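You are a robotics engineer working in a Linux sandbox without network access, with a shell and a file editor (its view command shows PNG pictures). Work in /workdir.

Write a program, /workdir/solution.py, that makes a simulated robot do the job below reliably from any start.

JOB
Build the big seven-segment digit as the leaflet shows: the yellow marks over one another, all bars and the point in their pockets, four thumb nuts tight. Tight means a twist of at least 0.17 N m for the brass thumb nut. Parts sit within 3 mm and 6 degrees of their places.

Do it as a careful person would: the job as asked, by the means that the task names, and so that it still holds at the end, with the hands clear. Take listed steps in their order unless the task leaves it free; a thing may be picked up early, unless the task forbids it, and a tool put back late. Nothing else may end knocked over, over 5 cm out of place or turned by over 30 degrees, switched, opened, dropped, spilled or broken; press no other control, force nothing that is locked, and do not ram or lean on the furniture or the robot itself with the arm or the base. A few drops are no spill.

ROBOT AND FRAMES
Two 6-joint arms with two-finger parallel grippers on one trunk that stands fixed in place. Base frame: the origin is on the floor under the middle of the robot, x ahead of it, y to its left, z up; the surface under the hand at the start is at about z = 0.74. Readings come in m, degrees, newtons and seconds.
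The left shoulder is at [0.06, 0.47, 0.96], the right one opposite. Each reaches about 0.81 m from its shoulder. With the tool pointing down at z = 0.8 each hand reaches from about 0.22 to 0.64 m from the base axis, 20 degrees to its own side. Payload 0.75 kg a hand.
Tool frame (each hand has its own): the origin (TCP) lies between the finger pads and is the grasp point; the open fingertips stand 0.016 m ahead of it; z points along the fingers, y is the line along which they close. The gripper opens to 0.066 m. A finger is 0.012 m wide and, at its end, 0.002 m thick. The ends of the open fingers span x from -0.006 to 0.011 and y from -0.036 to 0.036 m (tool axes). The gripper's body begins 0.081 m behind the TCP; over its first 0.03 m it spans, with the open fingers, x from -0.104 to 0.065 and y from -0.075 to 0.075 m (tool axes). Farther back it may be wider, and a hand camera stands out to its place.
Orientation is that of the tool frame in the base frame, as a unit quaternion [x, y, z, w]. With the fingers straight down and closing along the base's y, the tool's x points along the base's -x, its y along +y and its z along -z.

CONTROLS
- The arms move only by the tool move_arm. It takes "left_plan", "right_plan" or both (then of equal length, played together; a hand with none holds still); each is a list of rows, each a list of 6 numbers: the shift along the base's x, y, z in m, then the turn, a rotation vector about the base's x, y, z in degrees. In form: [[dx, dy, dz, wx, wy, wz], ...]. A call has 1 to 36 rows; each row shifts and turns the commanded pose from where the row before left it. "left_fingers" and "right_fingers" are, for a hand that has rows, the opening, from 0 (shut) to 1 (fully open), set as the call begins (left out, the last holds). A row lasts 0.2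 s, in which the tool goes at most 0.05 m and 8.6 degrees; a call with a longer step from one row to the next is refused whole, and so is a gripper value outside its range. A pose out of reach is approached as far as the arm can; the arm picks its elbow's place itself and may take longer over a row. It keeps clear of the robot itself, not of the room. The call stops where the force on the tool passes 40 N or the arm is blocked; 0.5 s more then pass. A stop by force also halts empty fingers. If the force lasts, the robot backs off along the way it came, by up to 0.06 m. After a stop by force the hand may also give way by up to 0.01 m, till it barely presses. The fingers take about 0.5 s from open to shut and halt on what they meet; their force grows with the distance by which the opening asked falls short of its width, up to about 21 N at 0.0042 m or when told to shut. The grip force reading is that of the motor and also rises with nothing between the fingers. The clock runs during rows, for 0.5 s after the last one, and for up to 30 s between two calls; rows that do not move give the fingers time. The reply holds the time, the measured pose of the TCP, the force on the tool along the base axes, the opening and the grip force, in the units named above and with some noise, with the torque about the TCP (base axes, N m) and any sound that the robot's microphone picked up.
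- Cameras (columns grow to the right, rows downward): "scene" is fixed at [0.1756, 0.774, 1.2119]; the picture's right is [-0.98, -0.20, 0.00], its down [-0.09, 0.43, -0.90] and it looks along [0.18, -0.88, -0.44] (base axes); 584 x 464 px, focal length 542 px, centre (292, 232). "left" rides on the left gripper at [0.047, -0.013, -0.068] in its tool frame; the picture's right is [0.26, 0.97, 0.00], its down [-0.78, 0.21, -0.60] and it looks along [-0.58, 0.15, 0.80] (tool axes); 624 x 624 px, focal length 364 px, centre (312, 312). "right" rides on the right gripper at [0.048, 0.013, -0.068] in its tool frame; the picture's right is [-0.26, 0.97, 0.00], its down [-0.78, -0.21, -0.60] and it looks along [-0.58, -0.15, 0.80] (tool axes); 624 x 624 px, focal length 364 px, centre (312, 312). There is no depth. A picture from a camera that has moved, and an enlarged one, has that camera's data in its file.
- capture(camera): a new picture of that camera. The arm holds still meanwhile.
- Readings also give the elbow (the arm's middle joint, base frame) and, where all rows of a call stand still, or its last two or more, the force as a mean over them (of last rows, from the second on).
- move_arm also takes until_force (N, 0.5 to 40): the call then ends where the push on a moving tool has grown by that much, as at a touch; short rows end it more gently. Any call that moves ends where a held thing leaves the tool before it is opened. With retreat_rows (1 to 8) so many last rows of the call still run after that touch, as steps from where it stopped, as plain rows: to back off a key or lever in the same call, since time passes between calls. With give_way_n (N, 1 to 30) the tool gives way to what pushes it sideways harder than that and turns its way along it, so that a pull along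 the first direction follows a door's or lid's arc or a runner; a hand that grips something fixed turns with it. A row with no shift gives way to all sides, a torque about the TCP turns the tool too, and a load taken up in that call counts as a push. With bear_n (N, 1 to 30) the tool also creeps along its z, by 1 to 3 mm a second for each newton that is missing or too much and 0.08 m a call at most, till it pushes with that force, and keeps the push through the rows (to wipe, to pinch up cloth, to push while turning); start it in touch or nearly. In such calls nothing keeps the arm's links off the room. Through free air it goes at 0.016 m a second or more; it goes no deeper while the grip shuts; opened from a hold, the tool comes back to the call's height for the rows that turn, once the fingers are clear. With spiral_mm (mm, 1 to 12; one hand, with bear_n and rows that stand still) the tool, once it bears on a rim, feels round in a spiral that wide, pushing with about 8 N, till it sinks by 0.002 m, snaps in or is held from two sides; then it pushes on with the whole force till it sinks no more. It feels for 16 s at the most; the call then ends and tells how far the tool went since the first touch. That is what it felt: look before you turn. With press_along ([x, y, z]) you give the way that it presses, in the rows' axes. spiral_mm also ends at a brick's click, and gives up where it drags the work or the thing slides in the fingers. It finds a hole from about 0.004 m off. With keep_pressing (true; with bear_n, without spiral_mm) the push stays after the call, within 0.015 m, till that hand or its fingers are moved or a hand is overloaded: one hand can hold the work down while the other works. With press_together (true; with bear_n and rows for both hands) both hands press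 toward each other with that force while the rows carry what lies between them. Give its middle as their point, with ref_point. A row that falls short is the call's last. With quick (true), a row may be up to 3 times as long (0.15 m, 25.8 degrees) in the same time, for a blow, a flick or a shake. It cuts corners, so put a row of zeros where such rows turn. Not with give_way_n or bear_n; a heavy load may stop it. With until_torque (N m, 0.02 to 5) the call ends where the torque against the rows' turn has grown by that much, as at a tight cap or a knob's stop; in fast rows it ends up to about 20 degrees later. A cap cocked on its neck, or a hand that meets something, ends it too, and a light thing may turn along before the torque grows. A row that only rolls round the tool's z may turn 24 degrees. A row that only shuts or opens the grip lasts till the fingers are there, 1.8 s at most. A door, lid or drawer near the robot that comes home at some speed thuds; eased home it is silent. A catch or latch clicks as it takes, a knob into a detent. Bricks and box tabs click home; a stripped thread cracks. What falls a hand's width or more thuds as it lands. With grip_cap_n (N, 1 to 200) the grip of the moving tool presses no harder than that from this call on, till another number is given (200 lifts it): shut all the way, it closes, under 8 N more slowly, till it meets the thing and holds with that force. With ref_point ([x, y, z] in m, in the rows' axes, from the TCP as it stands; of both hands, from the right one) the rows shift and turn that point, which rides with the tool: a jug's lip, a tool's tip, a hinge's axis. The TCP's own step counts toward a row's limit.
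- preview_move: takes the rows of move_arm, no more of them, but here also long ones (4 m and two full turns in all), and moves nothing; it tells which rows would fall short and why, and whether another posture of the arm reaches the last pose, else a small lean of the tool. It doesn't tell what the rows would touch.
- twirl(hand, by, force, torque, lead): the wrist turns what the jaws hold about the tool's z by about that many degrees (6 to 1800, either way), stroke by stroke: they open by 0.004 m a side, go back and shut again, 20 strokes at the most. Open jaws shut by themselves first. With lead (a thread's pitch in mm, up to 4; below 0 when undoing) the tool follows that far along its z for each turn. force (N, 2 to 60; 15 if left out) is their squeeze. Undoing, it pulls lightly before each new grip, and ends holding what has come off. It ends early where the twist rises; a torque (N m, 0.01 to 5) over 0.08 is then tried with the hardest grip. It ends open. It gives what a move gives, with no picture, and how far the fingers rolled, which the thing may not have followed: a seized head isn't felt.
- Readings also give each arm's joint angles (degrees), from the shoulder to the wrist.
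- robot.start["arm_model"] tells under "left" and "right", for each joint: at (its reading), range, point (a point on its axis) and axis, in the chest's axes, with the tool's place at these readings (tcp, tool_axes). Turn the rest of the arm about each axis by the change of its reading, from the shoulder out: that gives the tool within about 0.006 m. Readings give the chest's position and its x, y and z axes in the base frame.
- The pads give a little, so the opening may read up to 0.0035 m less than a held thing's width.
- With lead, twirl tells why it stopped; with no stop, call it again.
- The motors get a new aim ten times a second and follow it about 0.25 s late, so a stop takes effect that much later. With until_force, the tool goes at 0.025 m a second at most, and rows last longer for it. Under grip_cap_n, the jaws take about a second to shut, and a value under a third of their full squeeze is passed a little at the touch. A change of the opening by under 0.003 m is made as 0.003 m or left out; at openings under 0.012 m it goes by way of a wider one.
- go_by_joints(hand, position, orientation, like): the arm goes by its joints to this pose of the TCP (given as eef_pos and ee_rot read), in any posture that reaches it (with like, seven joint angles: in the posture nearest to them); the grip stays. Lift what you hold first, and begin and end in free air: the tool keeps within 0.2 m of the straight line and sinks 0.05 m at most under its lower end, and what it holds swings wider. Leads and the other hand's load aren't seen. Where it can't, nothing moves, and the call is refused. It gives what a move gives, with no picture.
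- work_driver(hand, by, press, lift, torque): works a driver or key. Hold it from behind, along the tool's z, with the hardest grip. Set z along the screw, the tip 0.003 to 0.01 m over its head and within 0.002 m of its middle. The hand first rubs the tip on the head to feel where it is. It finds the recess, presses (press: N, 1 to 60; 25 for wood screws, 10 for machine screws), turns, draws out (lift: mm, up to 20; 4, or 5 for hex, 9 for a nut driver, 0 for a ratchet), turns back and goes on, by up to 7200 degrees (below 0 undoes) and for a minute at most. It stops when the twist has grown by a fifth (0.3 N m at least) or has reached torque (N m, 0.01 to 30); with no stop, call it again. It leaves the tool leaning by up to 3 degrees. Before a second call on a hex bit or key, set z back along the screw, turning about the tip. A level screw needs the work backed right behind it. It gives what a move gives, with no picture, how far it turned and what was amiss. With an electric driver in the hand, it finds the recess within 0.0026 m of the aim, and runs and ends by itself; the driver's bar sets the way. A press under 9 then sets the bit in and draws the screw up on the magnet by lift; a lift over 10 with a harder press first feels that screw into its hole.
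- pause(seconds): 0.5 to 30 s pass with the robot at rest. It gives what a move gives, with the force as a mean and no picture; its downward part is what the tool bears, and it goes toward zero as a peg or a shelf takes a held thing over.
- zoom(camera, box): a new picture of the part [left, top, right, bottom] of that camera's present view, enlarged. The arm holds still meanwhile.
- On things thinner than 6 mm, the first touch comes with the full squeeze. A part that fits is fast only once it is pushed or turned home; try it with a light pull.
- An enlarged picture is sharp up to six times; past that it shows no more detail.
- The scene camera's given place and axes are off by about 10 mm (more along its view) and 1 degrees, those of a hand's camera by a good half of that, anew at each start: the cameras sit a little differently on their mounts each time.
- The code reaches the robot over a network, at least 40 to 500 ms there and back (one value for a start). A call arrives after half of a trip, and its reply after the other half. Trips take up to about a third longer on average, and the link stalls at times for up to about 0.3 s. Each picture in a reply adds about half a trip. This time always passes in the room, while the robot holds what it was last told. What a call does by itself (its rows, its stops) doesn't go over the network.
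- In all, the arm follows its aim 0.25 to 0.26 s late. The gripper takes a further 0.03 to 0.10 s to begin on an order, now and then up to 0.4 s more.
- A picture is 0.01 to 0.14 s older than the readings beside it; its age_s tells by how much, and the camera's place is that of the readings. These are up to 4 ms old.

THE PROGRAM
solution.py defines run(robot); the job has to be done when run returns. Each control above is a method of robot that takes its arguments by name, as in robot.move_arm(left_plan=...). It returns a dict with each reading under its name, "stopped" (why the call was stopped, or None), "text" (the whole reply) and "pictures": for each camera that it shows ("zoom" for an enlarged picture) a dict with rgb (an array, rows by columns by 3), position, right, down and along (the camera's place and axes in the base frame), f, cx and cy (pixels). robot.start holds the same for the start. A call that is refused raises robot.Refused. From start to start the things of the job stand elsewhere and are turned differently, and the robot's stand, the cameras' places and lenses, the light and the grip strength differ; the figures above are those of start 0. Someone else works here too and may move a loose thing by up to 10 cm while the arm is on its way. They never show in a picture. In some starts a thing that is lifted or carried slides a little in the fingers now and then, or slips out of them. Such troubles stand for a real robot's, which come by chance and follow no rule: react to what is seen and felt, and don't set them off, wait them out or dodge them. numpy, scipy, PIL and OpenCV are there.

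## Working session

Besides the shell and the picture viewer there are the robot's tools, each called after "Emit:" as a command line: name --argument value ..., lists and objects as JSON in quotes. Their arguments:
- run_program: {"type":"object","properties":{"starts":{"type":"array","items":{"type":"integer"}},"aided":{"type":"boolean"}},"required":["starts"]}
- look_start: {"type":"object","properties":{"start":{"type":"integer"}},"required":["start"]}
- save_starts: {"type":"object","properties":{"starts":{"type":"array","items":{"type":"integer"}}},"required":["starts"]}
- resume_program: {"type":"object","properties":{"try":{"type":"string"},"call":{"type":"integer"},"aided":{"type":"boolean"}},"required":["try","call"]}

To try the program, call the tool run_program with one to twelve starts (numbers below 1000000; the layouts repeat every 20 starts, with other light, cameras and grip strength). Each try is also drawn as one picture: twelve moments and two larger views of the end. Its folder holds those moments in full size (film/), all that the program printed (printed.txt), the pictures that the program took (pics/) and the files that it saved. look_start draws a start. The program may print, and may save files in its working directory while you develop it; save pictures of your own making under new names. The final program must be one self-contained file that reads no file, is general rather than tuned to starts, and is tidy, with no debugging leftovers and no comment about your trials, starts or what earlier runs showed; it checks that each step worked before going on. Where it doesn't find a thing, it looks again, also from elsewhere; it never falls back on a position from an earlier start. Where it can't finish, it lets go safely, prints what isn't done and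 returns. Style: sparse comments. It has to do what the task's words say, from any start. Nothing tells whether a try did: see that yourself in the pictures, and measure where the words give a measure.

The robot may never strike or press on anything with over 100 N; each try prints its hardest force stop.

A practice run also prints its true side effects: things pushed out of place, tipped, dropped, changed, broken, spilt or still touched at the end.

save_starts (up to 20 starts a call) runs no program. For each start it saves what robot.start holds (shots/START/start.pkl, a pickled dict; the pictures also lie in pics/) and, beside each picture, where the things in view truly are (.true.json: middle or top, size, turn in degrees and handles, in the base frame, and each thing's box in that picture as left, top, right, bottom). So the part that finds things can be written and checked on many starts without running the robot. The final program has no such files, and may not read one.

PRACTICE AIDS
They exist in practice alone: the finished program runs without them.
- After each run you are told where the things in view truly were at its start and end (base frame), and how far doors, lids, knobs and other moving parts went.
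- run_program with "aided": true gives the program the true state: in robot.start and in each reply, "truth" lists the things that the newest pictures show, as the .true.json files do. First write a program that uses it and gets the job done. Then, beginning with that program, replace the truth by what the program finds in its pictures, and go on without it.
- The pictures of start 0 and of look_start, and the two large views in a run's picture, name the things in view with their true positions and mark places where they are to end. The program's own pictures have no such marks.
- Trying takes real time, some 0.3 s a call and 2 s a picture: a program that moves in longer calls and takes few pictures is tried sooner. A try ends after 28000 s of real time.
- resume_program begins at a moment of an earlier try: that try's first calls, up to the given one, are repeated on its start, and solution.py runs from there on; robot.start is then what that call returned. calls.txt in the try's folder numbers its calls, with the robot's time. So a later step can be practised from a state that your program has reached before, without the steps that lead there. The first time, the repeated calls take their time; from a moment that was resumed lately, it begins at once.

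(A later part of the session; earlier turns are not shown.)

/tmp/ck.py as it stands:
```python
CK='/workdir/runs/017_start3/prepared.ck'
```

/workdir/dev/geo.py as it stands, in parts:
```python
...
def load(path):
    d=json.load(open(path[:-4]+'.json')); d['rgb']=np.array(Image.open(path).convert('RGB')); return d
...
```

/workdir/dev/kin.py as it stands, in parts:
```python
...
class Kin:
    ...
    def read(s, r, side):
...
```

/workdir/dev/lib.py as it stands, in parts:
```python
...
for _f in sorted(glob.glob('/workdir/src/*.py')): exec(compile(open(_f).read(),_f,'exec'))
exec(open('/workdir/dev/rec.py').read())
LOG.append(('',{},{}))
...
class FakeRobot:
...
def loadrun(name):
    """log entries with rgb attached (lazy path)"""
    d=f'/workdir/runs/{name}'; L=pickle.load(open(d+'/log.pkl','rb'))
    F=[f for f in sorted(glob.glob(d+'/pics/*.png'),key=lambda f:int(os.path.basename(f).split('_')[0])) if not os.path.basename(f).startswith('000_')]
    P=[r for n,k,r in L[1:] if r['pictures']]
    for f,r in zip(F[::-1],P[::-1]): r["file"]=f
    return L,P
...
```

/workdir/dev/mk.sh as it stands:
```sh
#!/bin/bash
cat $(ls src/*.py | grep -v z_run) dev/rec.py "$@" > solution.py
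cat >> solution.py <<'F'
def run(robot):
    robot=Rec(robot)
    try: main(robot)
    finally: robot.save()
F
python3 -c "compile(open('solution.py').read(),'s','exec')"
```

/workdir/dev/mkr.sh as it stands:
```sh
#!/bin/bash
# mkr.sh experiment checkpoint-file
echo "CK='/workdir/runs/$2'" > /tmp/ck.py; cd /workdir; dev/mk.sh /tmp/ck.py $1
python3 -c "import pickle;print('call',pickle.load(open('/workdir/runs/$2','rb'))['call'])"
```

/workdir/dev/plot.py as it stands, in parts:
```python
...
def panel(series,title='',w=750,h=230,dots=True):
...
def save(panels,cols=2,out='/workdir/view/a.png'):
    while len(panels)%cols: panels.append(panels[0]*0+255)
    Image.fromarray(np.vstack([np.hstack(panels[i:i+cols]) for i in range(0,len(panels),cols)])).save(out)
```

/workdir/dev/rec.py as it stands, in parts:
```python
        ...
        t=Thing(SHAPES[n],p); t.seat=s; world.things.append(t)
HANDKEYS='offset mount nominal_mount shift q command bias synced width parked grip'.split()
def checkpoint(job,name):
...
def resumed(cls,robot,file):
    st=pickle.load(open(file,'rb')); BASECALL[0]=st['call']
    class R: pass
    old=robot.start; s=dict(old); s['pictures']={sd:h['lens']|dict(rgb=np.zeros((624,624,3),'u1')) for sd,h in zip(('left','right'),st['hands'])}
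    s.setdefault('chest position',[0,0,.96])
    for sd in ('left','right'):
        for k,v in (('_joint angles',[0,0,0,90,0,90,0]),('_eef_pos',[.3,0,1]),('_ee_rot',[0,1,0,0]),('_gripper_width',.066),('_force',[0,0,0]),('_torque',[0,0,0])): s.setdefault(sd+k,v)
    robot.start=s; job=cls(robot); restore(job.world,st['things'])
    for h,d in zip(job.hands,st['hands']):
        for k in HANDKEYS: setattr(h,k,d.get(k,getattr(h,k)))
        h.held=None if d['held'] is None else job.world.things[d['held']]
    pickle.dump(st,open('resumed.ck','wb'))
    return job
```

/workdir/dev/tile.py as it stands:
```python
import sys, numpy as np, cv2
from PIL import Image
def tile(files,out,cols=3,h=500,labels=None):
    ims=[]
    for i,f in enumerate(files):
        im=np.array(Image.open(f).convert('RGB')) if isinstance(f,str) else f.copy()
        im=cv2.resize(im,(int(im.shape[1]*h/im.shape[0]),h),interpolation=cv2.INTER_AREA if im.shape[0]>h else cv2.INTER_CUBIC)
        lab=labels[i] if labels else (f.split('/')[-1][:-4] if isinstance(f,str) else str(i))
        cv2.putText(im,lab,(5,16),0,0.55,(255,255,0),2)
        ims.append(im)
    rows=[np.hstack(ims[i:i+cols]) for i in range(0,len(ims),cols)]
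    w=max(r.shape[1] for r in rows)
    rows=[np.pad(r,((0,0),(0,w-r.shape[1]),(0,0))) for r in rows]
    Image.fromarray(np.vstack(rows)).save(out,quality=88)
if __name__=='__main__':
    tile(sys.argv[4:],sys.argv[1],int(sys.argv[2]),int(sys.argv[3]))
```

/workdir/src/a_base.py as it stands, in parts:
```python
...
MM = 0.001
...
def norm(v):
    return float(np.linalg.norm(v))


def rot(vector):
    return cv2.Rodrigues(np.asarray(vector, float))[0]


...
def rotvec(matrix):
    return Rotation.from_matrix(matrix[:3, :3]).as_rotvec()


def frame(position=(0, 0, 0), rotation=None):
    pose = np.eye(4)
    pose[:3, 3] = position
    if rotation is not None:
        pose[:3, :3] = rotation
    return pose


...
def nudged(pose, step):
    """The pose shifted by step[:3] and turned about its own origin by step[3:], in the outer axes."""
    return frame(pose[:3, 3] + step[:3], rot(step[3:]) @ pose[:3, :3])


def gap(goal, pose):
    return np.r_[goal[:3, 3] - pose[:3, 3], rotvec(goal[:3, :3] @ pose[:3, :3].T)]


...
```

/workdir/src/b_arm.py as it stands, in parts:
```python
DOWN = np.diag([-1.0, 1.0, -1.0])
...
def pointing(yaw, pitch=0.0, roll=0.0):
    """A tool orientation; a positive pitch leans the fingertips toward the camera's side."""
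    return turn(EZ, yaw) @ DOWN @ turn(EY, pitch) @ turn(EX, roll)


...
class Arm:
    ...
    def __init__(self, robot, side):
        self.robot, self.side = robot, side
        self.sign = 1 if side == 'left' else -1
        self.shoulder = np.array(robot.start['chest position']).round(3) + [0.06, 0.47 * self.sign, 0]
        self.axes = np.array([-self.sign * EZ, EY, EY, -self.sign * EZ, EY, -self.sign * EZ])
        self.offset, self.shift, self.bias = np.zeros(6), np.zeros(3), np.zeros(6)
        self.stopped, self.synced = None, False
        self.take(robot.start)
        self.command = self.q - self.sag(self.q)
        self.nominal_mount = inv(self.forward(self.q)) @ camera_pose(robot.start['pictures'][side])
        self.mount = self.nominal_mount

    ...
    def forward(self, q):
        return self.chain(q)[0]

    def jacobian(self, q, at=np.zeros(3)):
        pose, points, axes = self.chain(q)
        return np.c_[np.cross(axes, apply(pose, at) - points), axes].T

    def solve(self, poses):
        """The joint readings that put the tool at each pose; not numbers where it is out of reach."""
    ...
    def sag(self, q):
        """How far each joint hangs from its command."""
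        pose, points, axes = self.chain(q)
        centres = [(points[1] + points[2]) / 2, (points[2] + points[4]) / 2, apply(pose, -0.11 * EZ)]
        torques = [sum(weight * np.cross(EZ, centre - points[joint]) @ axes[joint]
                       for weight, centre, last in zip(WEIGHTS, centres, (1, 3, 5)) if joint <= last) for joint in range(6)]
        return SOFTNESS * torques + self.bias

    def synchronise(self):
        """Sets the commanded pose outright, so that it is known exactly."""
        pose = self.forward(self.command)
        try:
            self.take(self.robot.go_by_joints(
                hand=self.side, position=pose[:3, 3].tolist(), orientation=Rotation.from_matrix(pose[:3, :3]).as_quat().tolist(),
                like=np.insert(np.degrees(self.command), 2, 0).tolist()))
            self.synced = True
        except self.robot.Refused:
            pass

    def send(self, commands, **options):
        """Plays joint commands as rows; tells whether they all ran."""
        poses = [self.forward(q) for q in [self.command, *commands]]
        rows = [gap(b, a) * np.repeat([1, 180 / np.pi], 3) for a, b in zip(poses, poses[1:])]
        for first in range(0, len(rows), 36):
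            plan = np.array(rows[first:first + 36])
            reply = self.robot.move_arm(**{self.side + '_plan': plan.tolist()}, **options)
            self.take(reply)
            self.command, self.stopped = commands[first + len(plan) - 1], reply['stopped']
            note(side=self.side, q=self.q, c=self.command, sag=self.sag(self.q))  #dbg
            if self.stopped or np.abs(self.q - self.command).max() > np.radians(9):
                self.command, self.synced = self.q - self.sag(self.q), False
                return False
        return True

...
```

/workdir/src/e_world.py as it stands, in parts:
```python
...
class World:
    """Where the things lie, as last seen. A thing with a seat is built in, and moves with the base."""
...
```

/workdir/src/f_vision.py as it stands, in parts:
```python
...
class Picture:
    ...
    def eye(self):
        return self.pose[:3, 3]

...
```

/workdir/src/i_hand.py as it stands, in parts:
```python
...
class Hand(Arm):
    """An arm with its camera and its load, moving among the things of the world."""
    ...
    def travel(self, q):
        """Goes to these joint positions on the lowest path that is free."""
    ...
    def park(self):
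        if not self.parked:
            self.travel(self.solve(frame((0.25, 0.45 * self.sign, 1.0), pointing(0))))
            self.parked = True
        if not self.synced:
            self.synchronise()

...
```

Emit:
resume_program --try "017_start3" --call 54 --aided true

```text
start 3: the program ran to its end; ended at 638 s after 134 calls; force stops 0; side effects: none; picture: runs/021_start3/film.png
truly, at the start (base frame, m): green lamp board middle [0.485, 0.125, 0.765], turned -90.0 degrees; black reflector middle [0.485, -0.185, 0.759], turned -90.0 degrees; red decimal point middle [0.573, -0.393, 0.76], turned 62.0 degrees; red segment bar middle [0.395, -0.295, 0.76], turned -90.0 degrees; red segment bar middle [0.398, -0.383, 0.76], turned -54.0 degrees; red segment bar middle [0.447, -0.295, 0.76], turned -90.0 degrees; red segment bar middle [0.442, -0.384, 0.76], turned -87.0 degrees; red segment bar middle [0.499, -0.295, 0.76], turned -90.0 degrees; red segment bar middle [0.499, -0.37, 0.76], turned -90.0 degrees; red segment bar middle [0.567, -0.3, 0.76], turned -74.0 degrees; white spacer middle [0.491, 0.252, 0.759], turned -47.0 degrees; white spacer middle [0.447, 0.278, 0.759], turned 3.0 degrees; white spacer middle [0.403, 0.337, 0.759], turned -86.0 degrees; white spacer middle [0.572, 0.28, 0.759], turned -56.0 degrees; brass thumb nut middle [0.449, 0.342, 0.756], turned 27.0 degrees; brass thumb nut middle [0.549, 0.358, 0.751], turned 147.0 degrees
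truly, at the end (base frame, m): green lamp board middle [0.485, 0.125, 0.765], turned -90.0 degrees; black reflector middle [0.485, -0.185, 0.759], turned -90.0 degrees; red decimal point middle [0.573, -0.393, 0.76], turned 62.0 degrees; red segment bar middle [0.395, -0.295, 0.76], turned -90.0 degrees; red segment bar middle [0.398, -0.383, 0.76], turned -54.0 degrees; red segment bar middle [0.447, -0.295, 0.76], turned -90.0 degrees; red segment bar middle [0.442, -0.384, 0.76], turned -87.0 degrees; red segment bar middle [0.499, -0.295, 0.76], turned -90.0 degrees; red segment bar middle [0.499, -0.37, 0.76], turned -90.0 degrees; red segment bar middle [0.567, -0.3, 0.76], turned -74.0 degrees; white spacer middle [0.572, 0.28, 0.759], turned -56.0 degrees; brass thumb nut middle [0.449, 0.342, 0.756], turned 27.0 degrees; brass thumb nut middle [0.549, 0.358, 0.751], turned 147.0 degrees; brass thumb nut middle [0.362, 0.256, 0.756], turned -93.0 degrees; digit base middle [0.485, -0.03, 0.783], turned -90.0 degrees; digit kit board middle [0.485, -0.03, 0.748], turned -90.0 degrees
[ -5.77 -10.51  -5.82   0.03   1.13   0.15] 13.327668440578625 1.1448561803349804
(18, 48) mean [-0.36 -0.73  0.6  -0.1  -0.07 -0.32] sd [0.07 0.06 0.11 0.21 0.1  0.1 ] dsd [0.08 0.07 0.18 0.25 0.18 0.12] J5 [-0.1 -0.1 -0.2  0.  -0.  -0.1 -0.1  0.1 -0.3 -0.   0.1 -0.1]
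(12, 32) mean [-0.35 -0.71  0.52 -0.1  -0.07 -0.22] sd [0.09 0.06 0.16 0.2  0.13 0.14] dsd [0.13 0.1  0.26 0.35 0.22 0.2 ] J5 [-0.   0.1  0.  -0.3  0.1 -0.2 -0.1 -0.2 -0.2 -0.  -0.  -0. ]
(8, 22) mean [-0.37 -0.63  0.49 -0.03 -0.03 -0.32] sd [0.07 0.1  0.3  0.18 0.22 0.12] dsd [0.13 0.12 0.45 0.31 0.35 0.15] J5 [ 0.1 -0.2 -0.3 -0.1  0.1  0.3  0.1  0.3 -0.3  0.2 -0.3  0.1]
(5, 17) mean [-0.38 -0.66  0.55 -0.06 -0.05 -0.37] sd [0.09 0.07 0.24 0.19 0.2  0.14] dsd [0.14 0.09 0.32 0.31 0.27 0.16] J5 [ 0.3 -0.2 -0.  -0.3 -0.2  0.1 -0.1  0.1  0.3 -0.2 -0.1 -0.2]
(3, 11) mean [-0.36 -0.67  0.61 -0.11 -0.14 -0.43] sd [0.09 0.05 0.13 0.16 0.11 0.15] dsd [0.16 0.05 0.19 0.3  0.17 0.18] J5 [-0.2 -0.1 -0.3  0.1 -0.  -0.2 -0.1 -0.  -0.1 -0.1 -0.2 -0.2]
(1, 7) mean [-0.33 -0.63  0.73 -0.19 -0.25 -0.42] sd [0.04 0.02 0.16 0.05 0.16 0.01] dsd [0.02 0.02 0.24 0.08 0.21 0.02] J5 [ 0.1 -0.3 -0.5 -0.4 -0.1 -0.4 -0.4 -0.1 -0.1 -0.2 -0.1 -0.3]
('roll', 0.1) mean [-0.11 -0.31  0.03  0.09 -0.   -0.61] sd [0.04 0.08 0.09 0.09 0.17 0.23] dsd [0.02 0.03 0.09 0.13 0.26 0.44] J5 [ 0.2 -0.2  0.1  0.1  0.3 -0.1 -0.3 -0.   0.1 -0.1  0.1 -0.1]
('roll', 0.3) mean [-0.08 -0.23  0.04  0.08 -0.02 -0.67] sd [0.01 0.01 0.06 0.09 0.21 0.2 ] dsd [0.01 0.01 0.03 0.14 0.23 0.25] J5 [-0.3 -0.2 -0.2 -0.1  0.3  0.3 -0.1 -0.1  0.2  0.1 -0.1  0.3]
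('roll', 1) mean [-0.07 -0.19 -0.04  0.09  0.08 -0.69] sd [0.01 0.01 0.04 0.07 0.14 0.12] dsd [0.01 0.01 0.02 0.06 0.13 0.18] J5 [ 0.1 -0.2 -0.1 -0.1  0.1  0.2  0.2  0.2  0.2  0.2  0.2  0.1]
('roll', 3) mean [-0.06 -0.17 -0.02  0.06  0.15 -0.63] sd [0.01 0.01 0.07 0.09 0.14 0.1 ] dsd [0.01 0.01 0.05 0.05 0.21 0.14] J5 [-0.1  0.4  0.3  0.3  0.2  0.2  0.1 -0.1  0.3  0.   0.1  0.2]
```

```bash
cd /workdir && cat > dev/x14.py <<'E'
def main(robot):
    job=resumed(Carrier,robot,CK); h=job.hands[0]
    for x in job.hands: x.park()
    h.travel(h.solve(frame((.40,.14,.92),pointing(0,0)))); h.synchronise()
    def lag(): return np.degrees(h.q-h.command-h.sag(h.q))
    def show(label,R):
        R=np.array(R); print(label,'dsd',np.diff(R[2:],axis=0).std(0),'J5',R[:,4].round(1))
    sg=1
    for s,w,n in ((.5,0,1),(1,0,1),(1.5,0,1),(2.5,0,1),(.5,0,4),(.2,0,10),(0,.05,1),(0,.1,1),(0,.2,1),(0,.4,1),(0,.05,6),(0,.02,15)):
        R=[]; sg=-sg
        for i in range(12):
            d=np.linalg.solve(h.jacobian(h.command),sg*np.r_[0,0,s*MM,np.radians(w)*np.array([.3,.9,.3])])
            h.send([h.command+d*(k+1) for k in range(n)]); R.append(lag())
        show((s,w,n),R)
E
dev/mkr.sh dev/x14.py 017_start3/prepared.ck
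```

```text
call 54
```

Emit:
resume_program --try "017_start3" --call 54 --aided true

```text
start 3: the program ran to its end; ended at 392 s after 148 calls; force stops 0; side effects: none; picture: runs/022_start3/film.png
truly, at the start (base frame, m): green lamp board middle [0.485, 0.125, 0.765], turned -90.0 degrees; black reflector middle [0.485, -0.185, 0.759], turned -90.0 degrees; red decimal point middle [0.573, -0.393, 0.76], turned 62.0 degrees; red segment bar middle [0.395, -0.295, 0.76], turned -90.0 degrees; red segment bar middle [0.398, -0.383, 0.76], turned -54.0 degrees; red segment bar middle [0.447, -0.295, 0.76], turned -90.0 degrees; red segment bar middle [0.442, -0.384, 0.76], turned -87.0 degrees; red segment bar middle [0.499, -0.295, 0.76], turned -90.0 degrees; red segment bar middle [0.499, -0.37, 0.76], turned -90.0 degrees; red segment bar middle [0.567, -0.3, 0.76], turned -74.0 degrees; white spacer middle [0.491, 0.252, 0.759], turned -47.0 degrees; white spacer middle [0.447, 0.278, 0.759], turned 3.0 degrees; white spacer middle [0.403, 0.337, 0.759], turned -86.0 degrees; white spacer middle [0.572, 0.28, 0.759], turned -56.0 degrees; brass thumb nut middle [0.449, 0.342, 0.756], turned 27.0 degrees; brass thumb nut middle [0.549, 0.358, 0.751], turned 147.0 degrees
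truly, at the end (base frame, m): green lamp board middle [0.485, 0.125, 0.765], turned -90.0 degrees; black reflector middle [0.485, -0.185, 0.759], turned -90.0 degrees; red decimal point middle [0.573, -0.393, 0.76], turned 62.0 degrees; red segment bar middle [0.395, -0.295, 0.76], turned -90.0 degrees; red segment bar middle [0.398, -0.383, 0.76], turned -54.0 degrees; red segment bar middle [0.447, -0.295, 0.76], turned -90.0 degrees; red segment bar middle [0.442, -0.384, 0.76], turned -87.0 degrees; red segment bar middle [0.499, -0.295, 0.76], turned -90.0 degrees; red segment bar middle [0.499, -0.37, 0.76], turned -90.0 degrees; red segment bar middle [0.567, -0.3, 0.76], turned -74.0 degrees; white spacer middle [0.572, 0.28, 0.759], turned -56.0 degrees; brass thumb nut middle [0.449, 0.342, 0.756], turned 27.0 degrees; brass thumb nut middle [0.549, 0.358, 0.751], turned 147.0 degrees; brass thumb nut middle [0.362, 0.256, 0.756], turned -93.0 degrees; digit base middle [0.485, -0.03, 0.783], turned -90.0 degrees; digit kit board middle [0.485, -0.03, 0.748], turned -90.0 degrees
(0.5, 0, 1) dsd [0.01 0.02 0.04 0.01 0.08 0.  ] J5 [ 0.1  0.2 -0.   0.1  0.1  0.   0.1  0.1  0.2  0.1  0.2  0.1]
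(1, 0, 1) dsd [0.01 0.03 0.1  0.02 0.16 0.02] J5 [-0.  -0.  -0.1  0.2  0.2  0.1 -0.1 -0.1 -0.1 -0.  -0.2  0.1]
(1.5, 0, 1) dsd [0.01 0.03 0.13 0.02 0.1  0.01] J5 [0.  0.1 0.2 0.2 0.3 0.1 0.1 0.1 0.1 0.2 0.2 0. ]
(2.5, 0, 1) dsd [0.02 0.02 0.15 0.03 0.12 0.03] J5 [-0.1 -0.  -0.2  0.1 -0.  -0.1  0.   0.1  0.1  0.1 -0.   0.2]
(0.5, 0, 4) dsd [0.02 0.02 0.13 0.02 0.13 0.01] J5 [ 0.2  0.1  0.1  0.1  0.3  0.1  0.1  0.2  0.2  0.2  0.1 -0. ]
(0.2, 0, 10) dsd [0.01 0.02 0.07 0.02 0.07 0.02] J5 [-0.1 -0.1 -0.  -0.1 -0.  -0.1 -0.   0.  -0.  -0.1 -0.  -0. ]
(0, 0.05, 1) dsd [0.02 0.02 0.04 0.07 0.12 0.01] J5 [0.  0.1 0.1 0.2 0.2 0.3 0.4 0.4 0.5 0.5 0.5 0.2]
(0, 0.1, 1) dsd [0.01 0.02 0.06 0.16 0.19 0.  ] J5 [ 0.1 -0.  -0.2 -0.2 -0.3  0.2  0.  -0.   0.  -0.1 -0.2 -0.3]
(0, 0.2, 1) dsd [0.01 0.05 0.14 0.11 0.27 0.01] J5 [-0.   0.1  0.3  0.5  0.6  0.1 -0.   0.2  0.4  0.6  0.3  0.5]
(0, 0.4, 1) dsd [0.07 0.12 0.24 0.21 0.27 0.03] J5 [-0.   0.1 -0.2 -0.4  0.  -0.  -0.5 -0.2 -0.1  0.   0.1 -0.4]
(0, 0.05, 6) dsd [0.03 0.12 0.22 0.13 0.27 0.15] J5 [-0.   0.1  0.2  0.3  0.3  0.6  0.3  0.2  0.3  0.7  0.3 -0.1]
(0, 0.02, 15) dsd [0.03 0.11 0.15 0.2  0.21 0.17] J5 [ 0.3 -0.1  0.3  0.4  0.3  0.7  0.7  0.7  0.5  0.9  0.8  0.9]
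```

```bash
cd /workdir && cat > dev/x14.py <<'E'
def main(robot):
    job=resumed(Carrier,robot,CK); h=job.hands[0]
    for x in job.hands: x.park()
    h.travel(h.solve(frame((.40,.14,.92),pointing(20,10)))); h.synchronise(); out=[]
    for j,w,n,N in ((5,.05,1,50),(5,-.3,1,40),(4,-.05,1,50),(4,.2,1,30),(3,.05,1,40),(0,.05,1,40),(1,-.05,1,50)):
        R=[]
        for i in range(N):
            d=np.radians(w)*np.eye(6)[j]
            h.send([h.command+d*(k+1) for k in range(n)]); R.append(np.degrees(np.r_[h.q,h.command,h.sag(h.q)]))
        out.append(((j,w,n),np.array(R)))
    pickle.dump(out,open('out.pkl','wb'))
E
dev/mkr.sh dev/x14.py 017_start3/prepared.ck
```

```text
call 54
```

Emit:
resume_program --try "017_start3" --call 54 --aided true

```text
start 3: the program ran to its end; ended at 453 s after 304 calls; force stops 0; side effects: none; picture: runs/023_start3/film.png
truly, at the start (base frame, m): green lamp board middle [0.485, 0.125, 0.765], turned -90.0 degrees; black reflector middle [0.485, -0.185, 0.759], turned -90.0 degrees; red decimal point middle [0.573, -0.393, 0.76], turned 62.0 degrees; red segment bar middle [0.395, -0.295, 0.76], turned -90.0 degrees; red segment bar middle [0.398, -0.383, 0.76], turned -54.0 degrees; red segment bar middle [0.447, -0.295, 0.76], turned -90.0 degrees; red segment bar middle [0.442, -0.384, 0.76], turned -87.0 degrees; red segment bar middle [0.499, -0.295, 0.76], turned -90.0 degrees; red segment bar middle [0.499, -0.37, 0.76], turned -90.0 degrees; red segment bar middle [0.567, -0.3, 0.76], turned -74.0 degrees; white spacer middle [0.491, 0.252, 0.759], turned -47.0 degrees; white spacer middle [0.447, 0.278, 0.759], turned 3.0 degrees; white spacer middle [0.403, 0.337, 0.759], turned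 -86.0 degrees; white spacer middle [0.572, 0.28, 0.759], turned -56.0 degrees; brass thumb nut middle [0.449, 0.342, 0.756], turned 27.0 degrees; brass thumb nut middle [0.549, 0.358, 0.751], turned 147.0 degrees
truly, at the end (base frame, m): green lamp board middle [0.485, 0.125, 0.765], turned -90.0 degrees; black reflector middle [0.485, -0.185, 0.759], turned -90.0 degrees; red decimal point middle [0.573, -0.393, 0.76], turned 62.0 degrees; red segment bar middle [0.395, -0.295, 0.76], turned -90.0 degrees; red segment bar middle [0.398, -0.383, 0.76], turned -54.0 degrees; red segment bar middle [0.447, -0.295, 0.76], turned -90.0 degrees; red segment bar middle [0.442, -0.384, 0.76], turned -87.0 degrees; red segment bar middle [0.499, -0.295, 0.76], turned -90.0 degrees; red segment bar middle [0.499, -0.37, 0.76], turned -90.0 degrees; red segment bar middle [0.567, -0.3, 0.76], turned -74.0 degrees; white spacer middle [0.572, 0.28, 0.759], turned -56.0 degrees; brass thumb nut middle [0.449, 0.342, 0.756], turned 27.0 degrees; brass thumb nut middle [0.549, 0.358, 0.751], turned 147.0 degrees; brass thumb nut middle [0.362, 0.256, 0.756], turned -93.0 degrees; digit base middle [0.485, -0.03, 0.783], turned -90.0 degrees; digit kit board middle [0.485, -0.03, 0.748], turned -90.0 degrees
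```

```bash
cd /workdir/dev && python3 - <<'E'
from plot import *
import pickle
out=pickle.load(open('../runs/023_start3/out.pkl','rb'))
save([panel([(np.arange(len(R)),R[:,j]-R[:,6+j]-R[:,12+j]) for j in range(6)],f'J{k[0]+1} step {k[1]}: lag; red1 green2 blue3 orange4 purple5 cyan6',h=270) for k,R in out])
E
```

```text
(no output)
```

View /workdir/view/a.png

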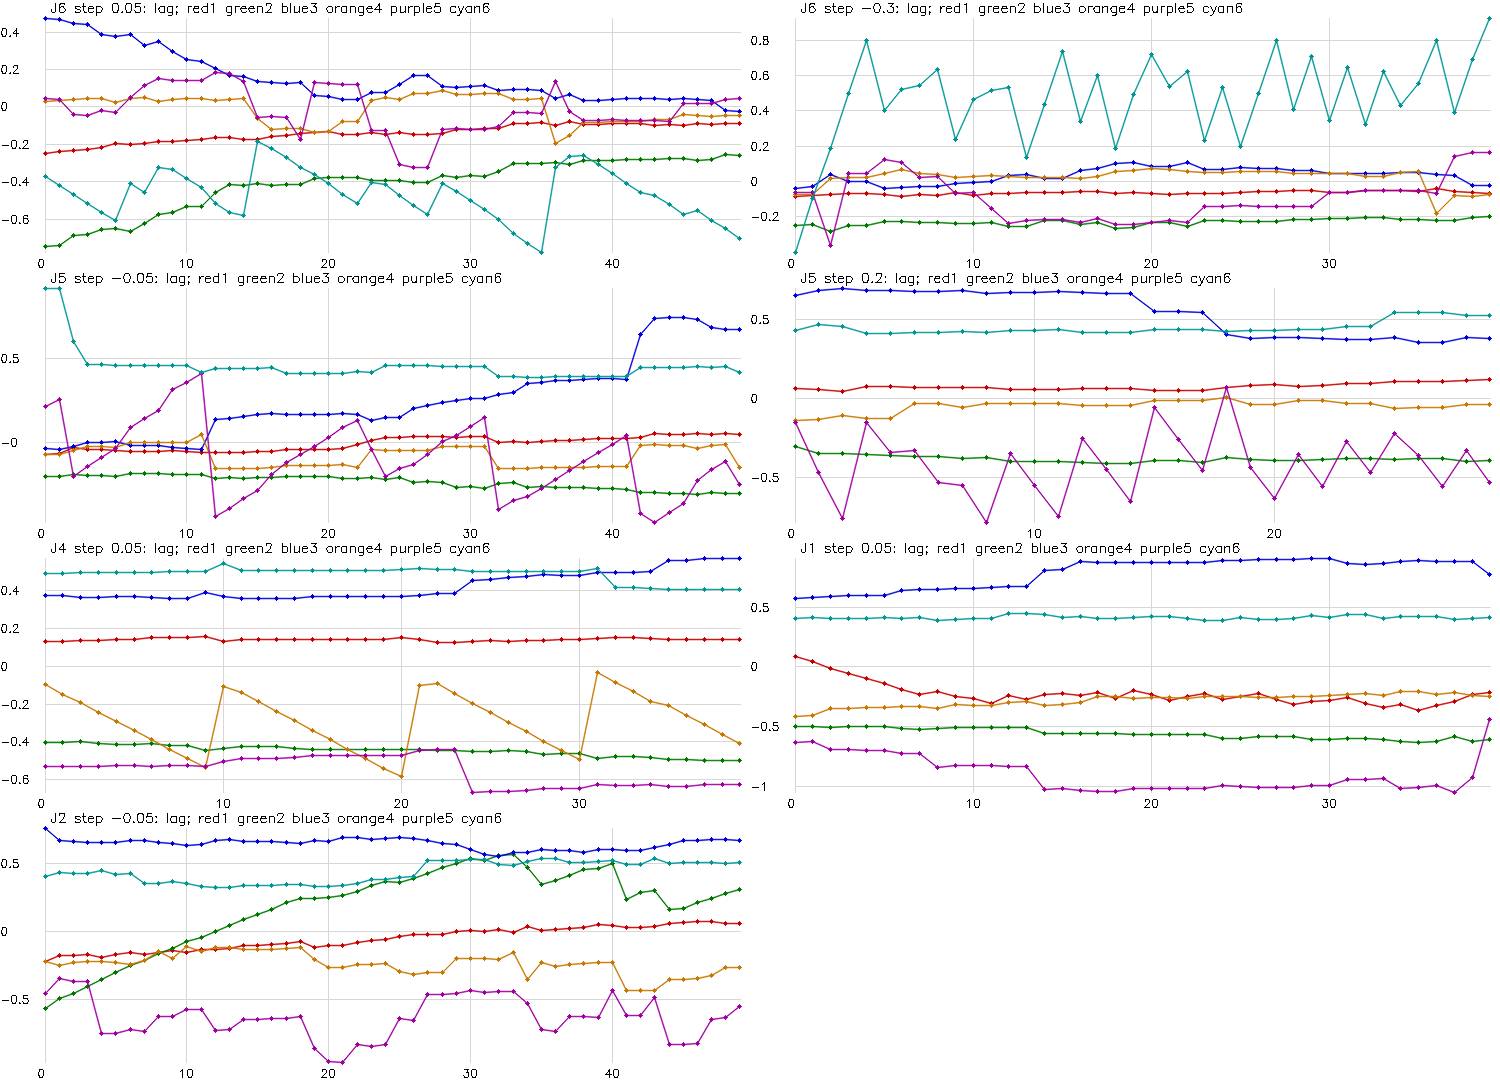

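```bash
cd /workdir && sed -n '60,62p;150,151p' runs/023_start3/calls.txt | cut -c1-300; python3 - <<'E'
s=open('src/b_arm.py').read()
old=s[s.index("        poses = [self.forward(q) for q in [self.command, *commands]]"):s.index("            reply = self.robot.move_arm")]
new='''        for first in range(0, len(commands), 36):
            plan = np.array([self.row_to(self.forward(q)) for q in commands[first:first + 36]])
'''
s=s.replace(old,new)
s=s.replace("    def send(self, commands",'''    def row_to(self, pose):
        """The next row, in the robot's own resolution, so that rounding does not add up."""
        step = gap(pose, self.aim)
        row = np.r_[step[:3].round(4), np.degrees(step[3:]).round(2)]
        self.aim = nudged(self.aim, np.r_[row[:3], np.radians(row[3:])])
        return row

    def send(self, commands''')
s=s.replace("            self.synced = True","            self.aim, self.synced = pose, True")
s=s.replace("                self.command, self.synced = self.q - self.sag(self.q), False\n","                self.command, self.synced = self.q - self.sag(self.q), False\n                self.aim = self.forward(self.command)\n")
s=s.replace("        self.command = self.q - self.sag(self.q)\n        self.nominal","        self.command = self.q - self.sag(self.q)\n        self.aim = self.forward(self.command)\n        self.nominal")
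open('src/b_arm.py','w').write(s)
s=open('dev/rec.py').read()
s=s.replace("q command bias","q command aim bias").replace("        h.held=None if","        if 'aim' not in d: h.aim=h.forward(h.command)\n        h.held=None if")
open('dev/rec.py','w').write(s)
E
cat > dev/x14.py <<'E'
def main(robot):
    job=resumed(Carrier,robot,CK); h=job.hands[0]
    for x in job.hands: x.park()
    h.travel(h.solve(frame((.40,.14,.92),pointing(20,10)))); h.synchronise(); out=[]
    for j,w,n,N in ((5,.05,1,30),(4,-.05,1,50),(4,.2,1,30),(3,.05,1,30),(0,.05,1,30),(2,.1,1,30),(1,.05,1,30)):
        R=[]
        for i in range(N):
            c=h.command+np.radians(w)*np.eye(6)[j]
            h.send([c-np.radians(.35)*np.eye(6)[1],c]); R.append(np.degrees(np.r_[h.q,h.command,h.sag(h.q)]))
        out.append(((j,w,n),np.array(R)))
    pickle.dump(out,open('out.pkl','wb'))
E
cat > dev/m21.py <<'E'
from plot import *
import pickle,sys
out=pickle.load(open(f'../runs/{sys.argv[1]}/out.pkl','rb'))
save([panel([(np.arange(len(R)),R[:,j]-R[:,6+j]-R[:,12+j]) for j in range(6)],f'{k}: lag; red1 green2 blue3 orange4 purple5 cyan6',h=230) for k,R in out])
E
dev/mkr.sh dev/x14.py 017_start3/prepared.ck
```

```text
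60 195.3 s move_arm
61 196.2 s move_arm
62 197.0 s move_arm
150 273.0 s move_arm
151 274.0 s move_arm
call 54
```

Emit:
resume_program --try "017_start3" --call 54 --aided true

```text
start 3: the program ran to its end; ended at 440 s after 234 calls; force stops 0; side effects: none; picture: runs/024_start3/film.png
truly, at the start (base frame, m): green lamp board middle [0.485, 0.125, 0.765], turned -90.0 degrees; black reflector middle [0.485, -0.185, 0.759], turned -90.0 degrees; red decimal point middle [0.573, -0.393, 0.76], turned 62.0 degrees; red segment bar middle [0.395, -0.295, 0.76], turned -90.0 degrees; red segment bar middle [0.398, -0.383, 0.76], turned -54.0 degrees; red segment bar middle [0.447, -0.295, 0.76], turned -90.0 degrees; red segment bar middle [0.442, -0.384, 0.76], turned -87.0 degrees; red segment bar middle [0.499, -0.295, 0.76], turned -90.0 degrees; red segment bar middle [0.499, -0.37, 0.76], turned -90.0 degrees; red segment bar middle [0.567, -0.3, 0.76], turned -74.0 degrees; white spacer middle [0.491, 0.252, 0.759], turned -47.0 degrees; white spacer middle [0.447, 0.278, 0.759], turned 3.0 degrees; white spacer middle [0.403, 0.337, 0.759], turned -86.0 degrees; white spacer middle [0.572, 0.28, 0.759], turned -56.0 degrees; brass thumb nut middle [0.449, 0.342, 0.756], turned 27.0 degrees; brass thumb nut middle [0.549, 0.358, 0.751], turned 147.0 degrees
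truly, at the end (base frame, m): green lamp board middle [0.485, 0.125, 0.765], turned -90.0 degrees; black reflector middle [0.485, -0.185, 0.759], turned -90.0 degrees; red decimal point middle [0.573, -0.393, 0.76], turned 62.0 degrees; red segment bar middle [0.395, -0.295, 0.76], turned -90.0 degrees; red segment bar middle [0.398, -0.383, 0.76], turned -54.0 degrees; red segment bar middle [0.447, -0.295, 0.76], turned -90.0 degrees; red segment bar middle [0.442, -0.384, 0.76], turned -87.0 degrees; red segment bar middle [0.499, -0.295, 0.76], turned -90.0 degrees; red segment bar middle [0.499, -0.37, 0.76], turned -90.0 degrees; red segment bar middle [0.567, -0.3, 0.76], turned -74.0 degrees; white spacer middle [0.572, 0.28, 0.759], turned -56.0 degrees; brass thumb nut middle [0.449, 0.342, 0.756], turned 27.0 degrees; brass thumb nut middle [0.549, 0.358, 0.751], turned 147.0 degrees; brass thumb nut middle [0.362, 0.256, 0.756], turned -93.0 degrees; digit base middle [0.485, -0.03, 0.783], turned -90.0 degrees; digit kit board middle [0.485, -0.03, 0.748], turned -90.0 degrees
```

```bash
cd /workdir/dev && python3 m21.py 024_start3
```

```text
(no output)
```

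View /workdir/view/a.png

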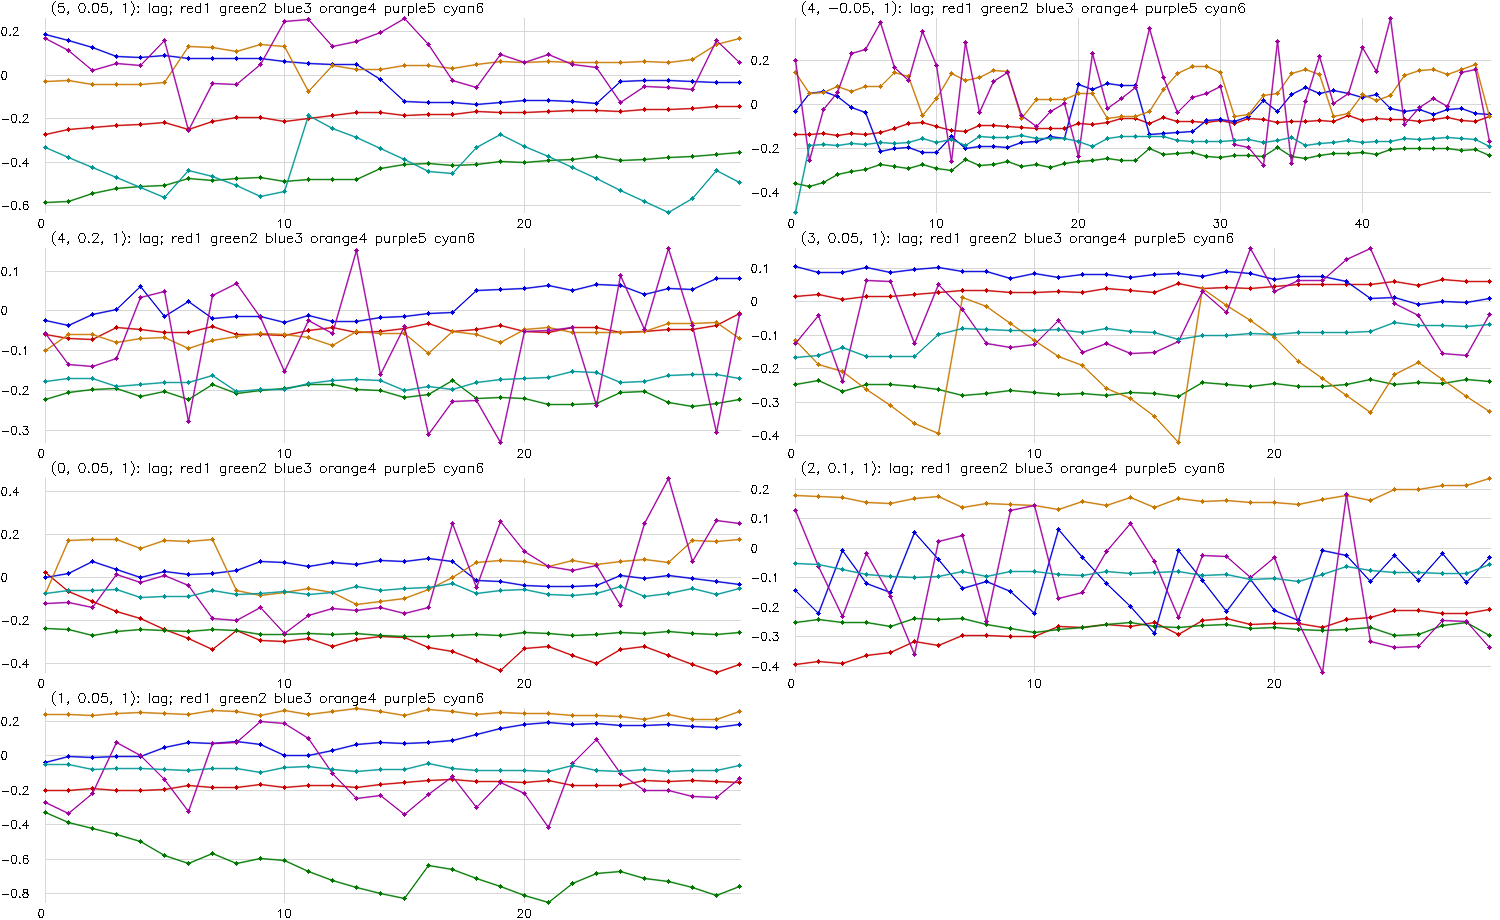

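```bash
cd /workdir/dev && cat > m22.py <<'E'
from lib import *
L,P=loadrun('017_start3'); a=Hand(FakeRobot(L[0][2]),'left',World())
out=pickle.load(open('../runs/024_start3/out.pkl','rb')); old=pickle.load(open('../runs/023_start3/out.pkl','rb'))
R=Rotation
def rq(x,h): return np.round(np.asarray(x)/h)*h
H={}
for h in (.01,.005,.004,.002): H[f'quat{h}']=lambda C,M,h=h:R.from_quat(rq(R.from_matrix(C).as_quat(),h)).as_matrix()
for h in (.01,np.radians(.5),np.radians(1),.005):
    H[f'rv{h:.4f}']=lambda C,M,h=h:R.from_rotvec(rq(R.from_matrix(C).as_rotvec(),h)).as_matrix()
    H[f'eul{h:.4f}']=lambda C,M,h=h:R.from_euler('xyz',rq(R.from_matrix(C).as_euler('xyz'),h)).as_matrix()
    H[f'EUL{h:.4f}']=lambda C,M,h=h:R.from_euler('XYZ',rq(R.from_matrix(C).as_euler('XYZ'),h)).as_matrix()
    H[f'rel{h:.4f}']=lambda C,M,h=h:rot(rq(rotvec(C@M.T),h))@M
    H[f'down{h:.4f}']=lambda C,M,h=h:rot(rq(rotvec(C@DOWN.T),h))@DOWN
    H[f'mat{h:.4f}']=lambda C,M,h=h:R.from_matrix(rq(C,h)).as_matrix()
res=[]
for name,f in H.items():
    cs=[]
    for t,j in ((1,4),(2,4),(3,3),(5,4),(6,4)):
        D=np.radians(out[t][1]); pred=[]
        for r in D:
            T=a.forward(r[6:12]); T[:3,:3]=f(T[:3,:3],a.forward(r[:6])[:3,:3]); pred.append(a.solve(T)[j]-r[6+j])
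        cs.append(np.corrcoef(pred,D[:,j]-D[:,6+j]-D[:,12+j])[0,1])
    res.append((np.nanmean(cs),name,np.round(cs,2)))
for r in sorted(res,key=lambda r:-abs(r[0]))[:6]: print(r)
for t in (3,):
  for o,tt in ((out,3),(old,4),(old,2)):
    D=np.radians(o[tt][1]); T0=a.forward(D[0,:6]); print()
    for k in range(1,len(D)):
        g=gap(a.forward(D[k,:6]),a.forward(D[k-1,:6]))*np.repeat([1e3,57.3],3)
        if norm(g[3:])>.2: print(k,g.round(2),np.degrees(D[k,:6]-D[k-1,:6]).round(2))
E
python3 m22.py
```

```text
(np.float64(0.44717539007291673), 'rel0.0175', array([ 0.8 ,  0.98,  1.  ,  0.13, -0.68]))
(np.float64(0.3302874884381969), 'EUL0.0087', array([0.25, 0.24, 0.45, 0.27, 0.44]))
(np.float64(-0.23222839316937294), 'rel0.0100', array([-0.4 , -0.74,  0.25, -0.22, -0.06]))
(np.float64(-0.21929724098009135), 'EUL0.0175', array([-0.19, -0.19, -0.18, -0.03, -0.51]))
(np.float64(-0.17702746176814652), 'EUL0.0100', array([-0.15,  0.01, -0.13, -0.16, -0.46]))
(np.float64(0.1421337511936369), 'down0.0087', array([ 0.18,  0.08,  0.42, -0.04,  0.06]))

2 [ 0.56 -0.43  0.16 -0.15 -0.16  0.08] [-0.02 -0.03 -0.    0.03 -0.19  0.02]
3 [-0.9   0.67 -0.06  0.2   0.26 -0.09] [ 0.01  0.02  0.01 -0.    0.3  -0.03]
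7 [-0.73 -1.45  0.42 -0.39  0.2   0.14] [ 0.01 -0.02 -0.01  0.45 -0.08  0.02]
17 [-1.34 -0.95  0.11 -0.26  0.46  0.13] [-0.02  0.04 -0.01  0.5   0.15  0.01]
25 [ 0.03 -0.85  0.12 -0.22 -0.03  0.09] [ 0.01 -0.02  0.    0.16 -0.16  0.03]

10 [-0.89 -1.16  0.3  -0.33  0.32  0.18] [-0.02  0.01 -0.02  0.48  0.03  0.04]
21 [-1.12 -1.29  0.35 -0.37  0.36  0.15] [-0.01 -0.    0.    0.53  0.03  0.01]
31 [-1.22 -1.33  0.46 -0.36  0.33  0.13] [ 0.01 -0.02  0.02  0.51  0.02  0.02]

2 [ 1.06 -1.33 -0.34 -0.37 -0.38 -0.26] [ 0.03  0.01  0.02  0.03 -0.51 -0.32]
12 [ 2.21 -0.87 -1.14 -0.29 -0.7   0.12] [-0.   -0.02  0.18 -0.2  -0.9   0.02]
23 [ 0.35 -1.01  0.11 -0.23 -0.13  0.03] [ 0.03  0.   -0.03  0.1  -0.22 -0.  ]
32 [ 1.95 -0.65 -0.63 -0.24 -0.5   0.03] [-0.03  0.03  0.03 -0.13 -0.59 -0.06]
42 [ 0.11 -0.69 -1.23 -0.23 -0.12  0.16] [ 0.01 -0.02  0.27  0.13 -0.52  0.05]
49 [ 0.84 -0.03 -0.12 -0.02 -0.24 -0.03] [-0.01  0.   -0.   -0.14 -0.19 -0.03]
```

```bash
cd /workdir && sed -i 's/h.send(\[c-np.radians(.35)\*np.eye(6)\[1\],c\])/h.send([c-np.radians(1.3)*np.eye(6)[5],c])/' dev/x14.py && dev/mkr.sh dev/x14.py 017_start3/prepared.ck
```

```text
call 54
```

Emit:
resume_program --try "017_start3" --call 54 --aided true

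```text
start 3: the program ran to its end; ended at 440 s after 234 calls; force stops 0; side effects: none; picture: runs/025_start3/film.png
truly, at the start (base frame, m): green lamp board middle [0.485, 0.125, 0.765], turned -90.0 degrees; black reflector middle [0.485, -0.185, 0.759], turned -90.0 degrees; red decimal point middle [0.573, -0.393, 0.76], turned 62.0 degrees; red segment bar middle [0.395, -0.295, 0.76], turned -90.0 degrees; red segment bar middle [0.398, -0.383, 0.76], turned -54.0 degrees; red segment bar middle [0.447, -0.295, 0.76], turned -90.0 degrees; red segment bar middle [0.442, -0.384, 0.76], turned -87.0 degrees; red segment bar middle [0.499, -0.295, 0.76], turned -90.0 degrees; red segment bar middle [0.499, -0.37, 0.76], turned -90.0 degrees; red segment bar middle [0.567, -0.3, 0.76], turned -74.0 degrees; white spacer middle [0.491, 0.252, 0.759], turned -47.0 degrees; white spacer middle [0.447, 0.278, 0.759], turned 3.0 degrees; white spacer middle [0.403, 0.337, 0.759], turned -86.0 degrees; white spacer middle [0.572, 0.28, 0.759], turned -56.0 degrees; brass thumb nut middle [0.449, 0.342, 0.756], turned 27.0 degrees; brass thumb nut middle [0.549, 0.358, 0.751], turned 147.0 degrees
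truly, at the end (base frame, m): green lamp board middle [0.485, 0.125, 0.765], turned -90.0 degrees; black reflector middle [0.485, -0.185, 0.759], turned -90.0 degrees; red decimal point middle [0.573, -0.393, 0.76], turned 62.0 degrees; red segment bar middle [0.395, -0.295, 0.76], turned -90.0 degrees; red segment bar middle [0.398, -0.383, 0.76], turned -54.0 degrees; red segment bar middle [0.447, -0.295, 0.76], turned -90.0 degrees; red segment bar middle [0.442, -0.384, 0.76], turned -87.0 degrees; red segment bar middle [0.499, -0.295, 0.76], turned -90.0 degrees; red segment bar middle [0.499, -0.37, 0.76], turned -90.0 degrees; red segment bar middle [0.567, -0.3, 0.76], turned -74.0 degrees; white spacer middle [0.572, 0.28, 0.759], turned -56.0 degrees; brass thumb nut middle [0.449, 0.342, 0.756], turned 27.0 degrees; brass thumb nut middle [0.549, 0.358, 0.751], turned 147.0 degrees; brass thumb nut middle [0.362, 0.256, 0.756], turned -93.0 degrees; digit base middle [0.485, -0.03, 0.783], turned -90.0 degrees; digit kit board middle [0.485, -0.03, 0.748], turned -90.0 degrees
```

```bash
cd /workdir/dev && python3 m21.py 025_start3
```

```text
(no output)
```

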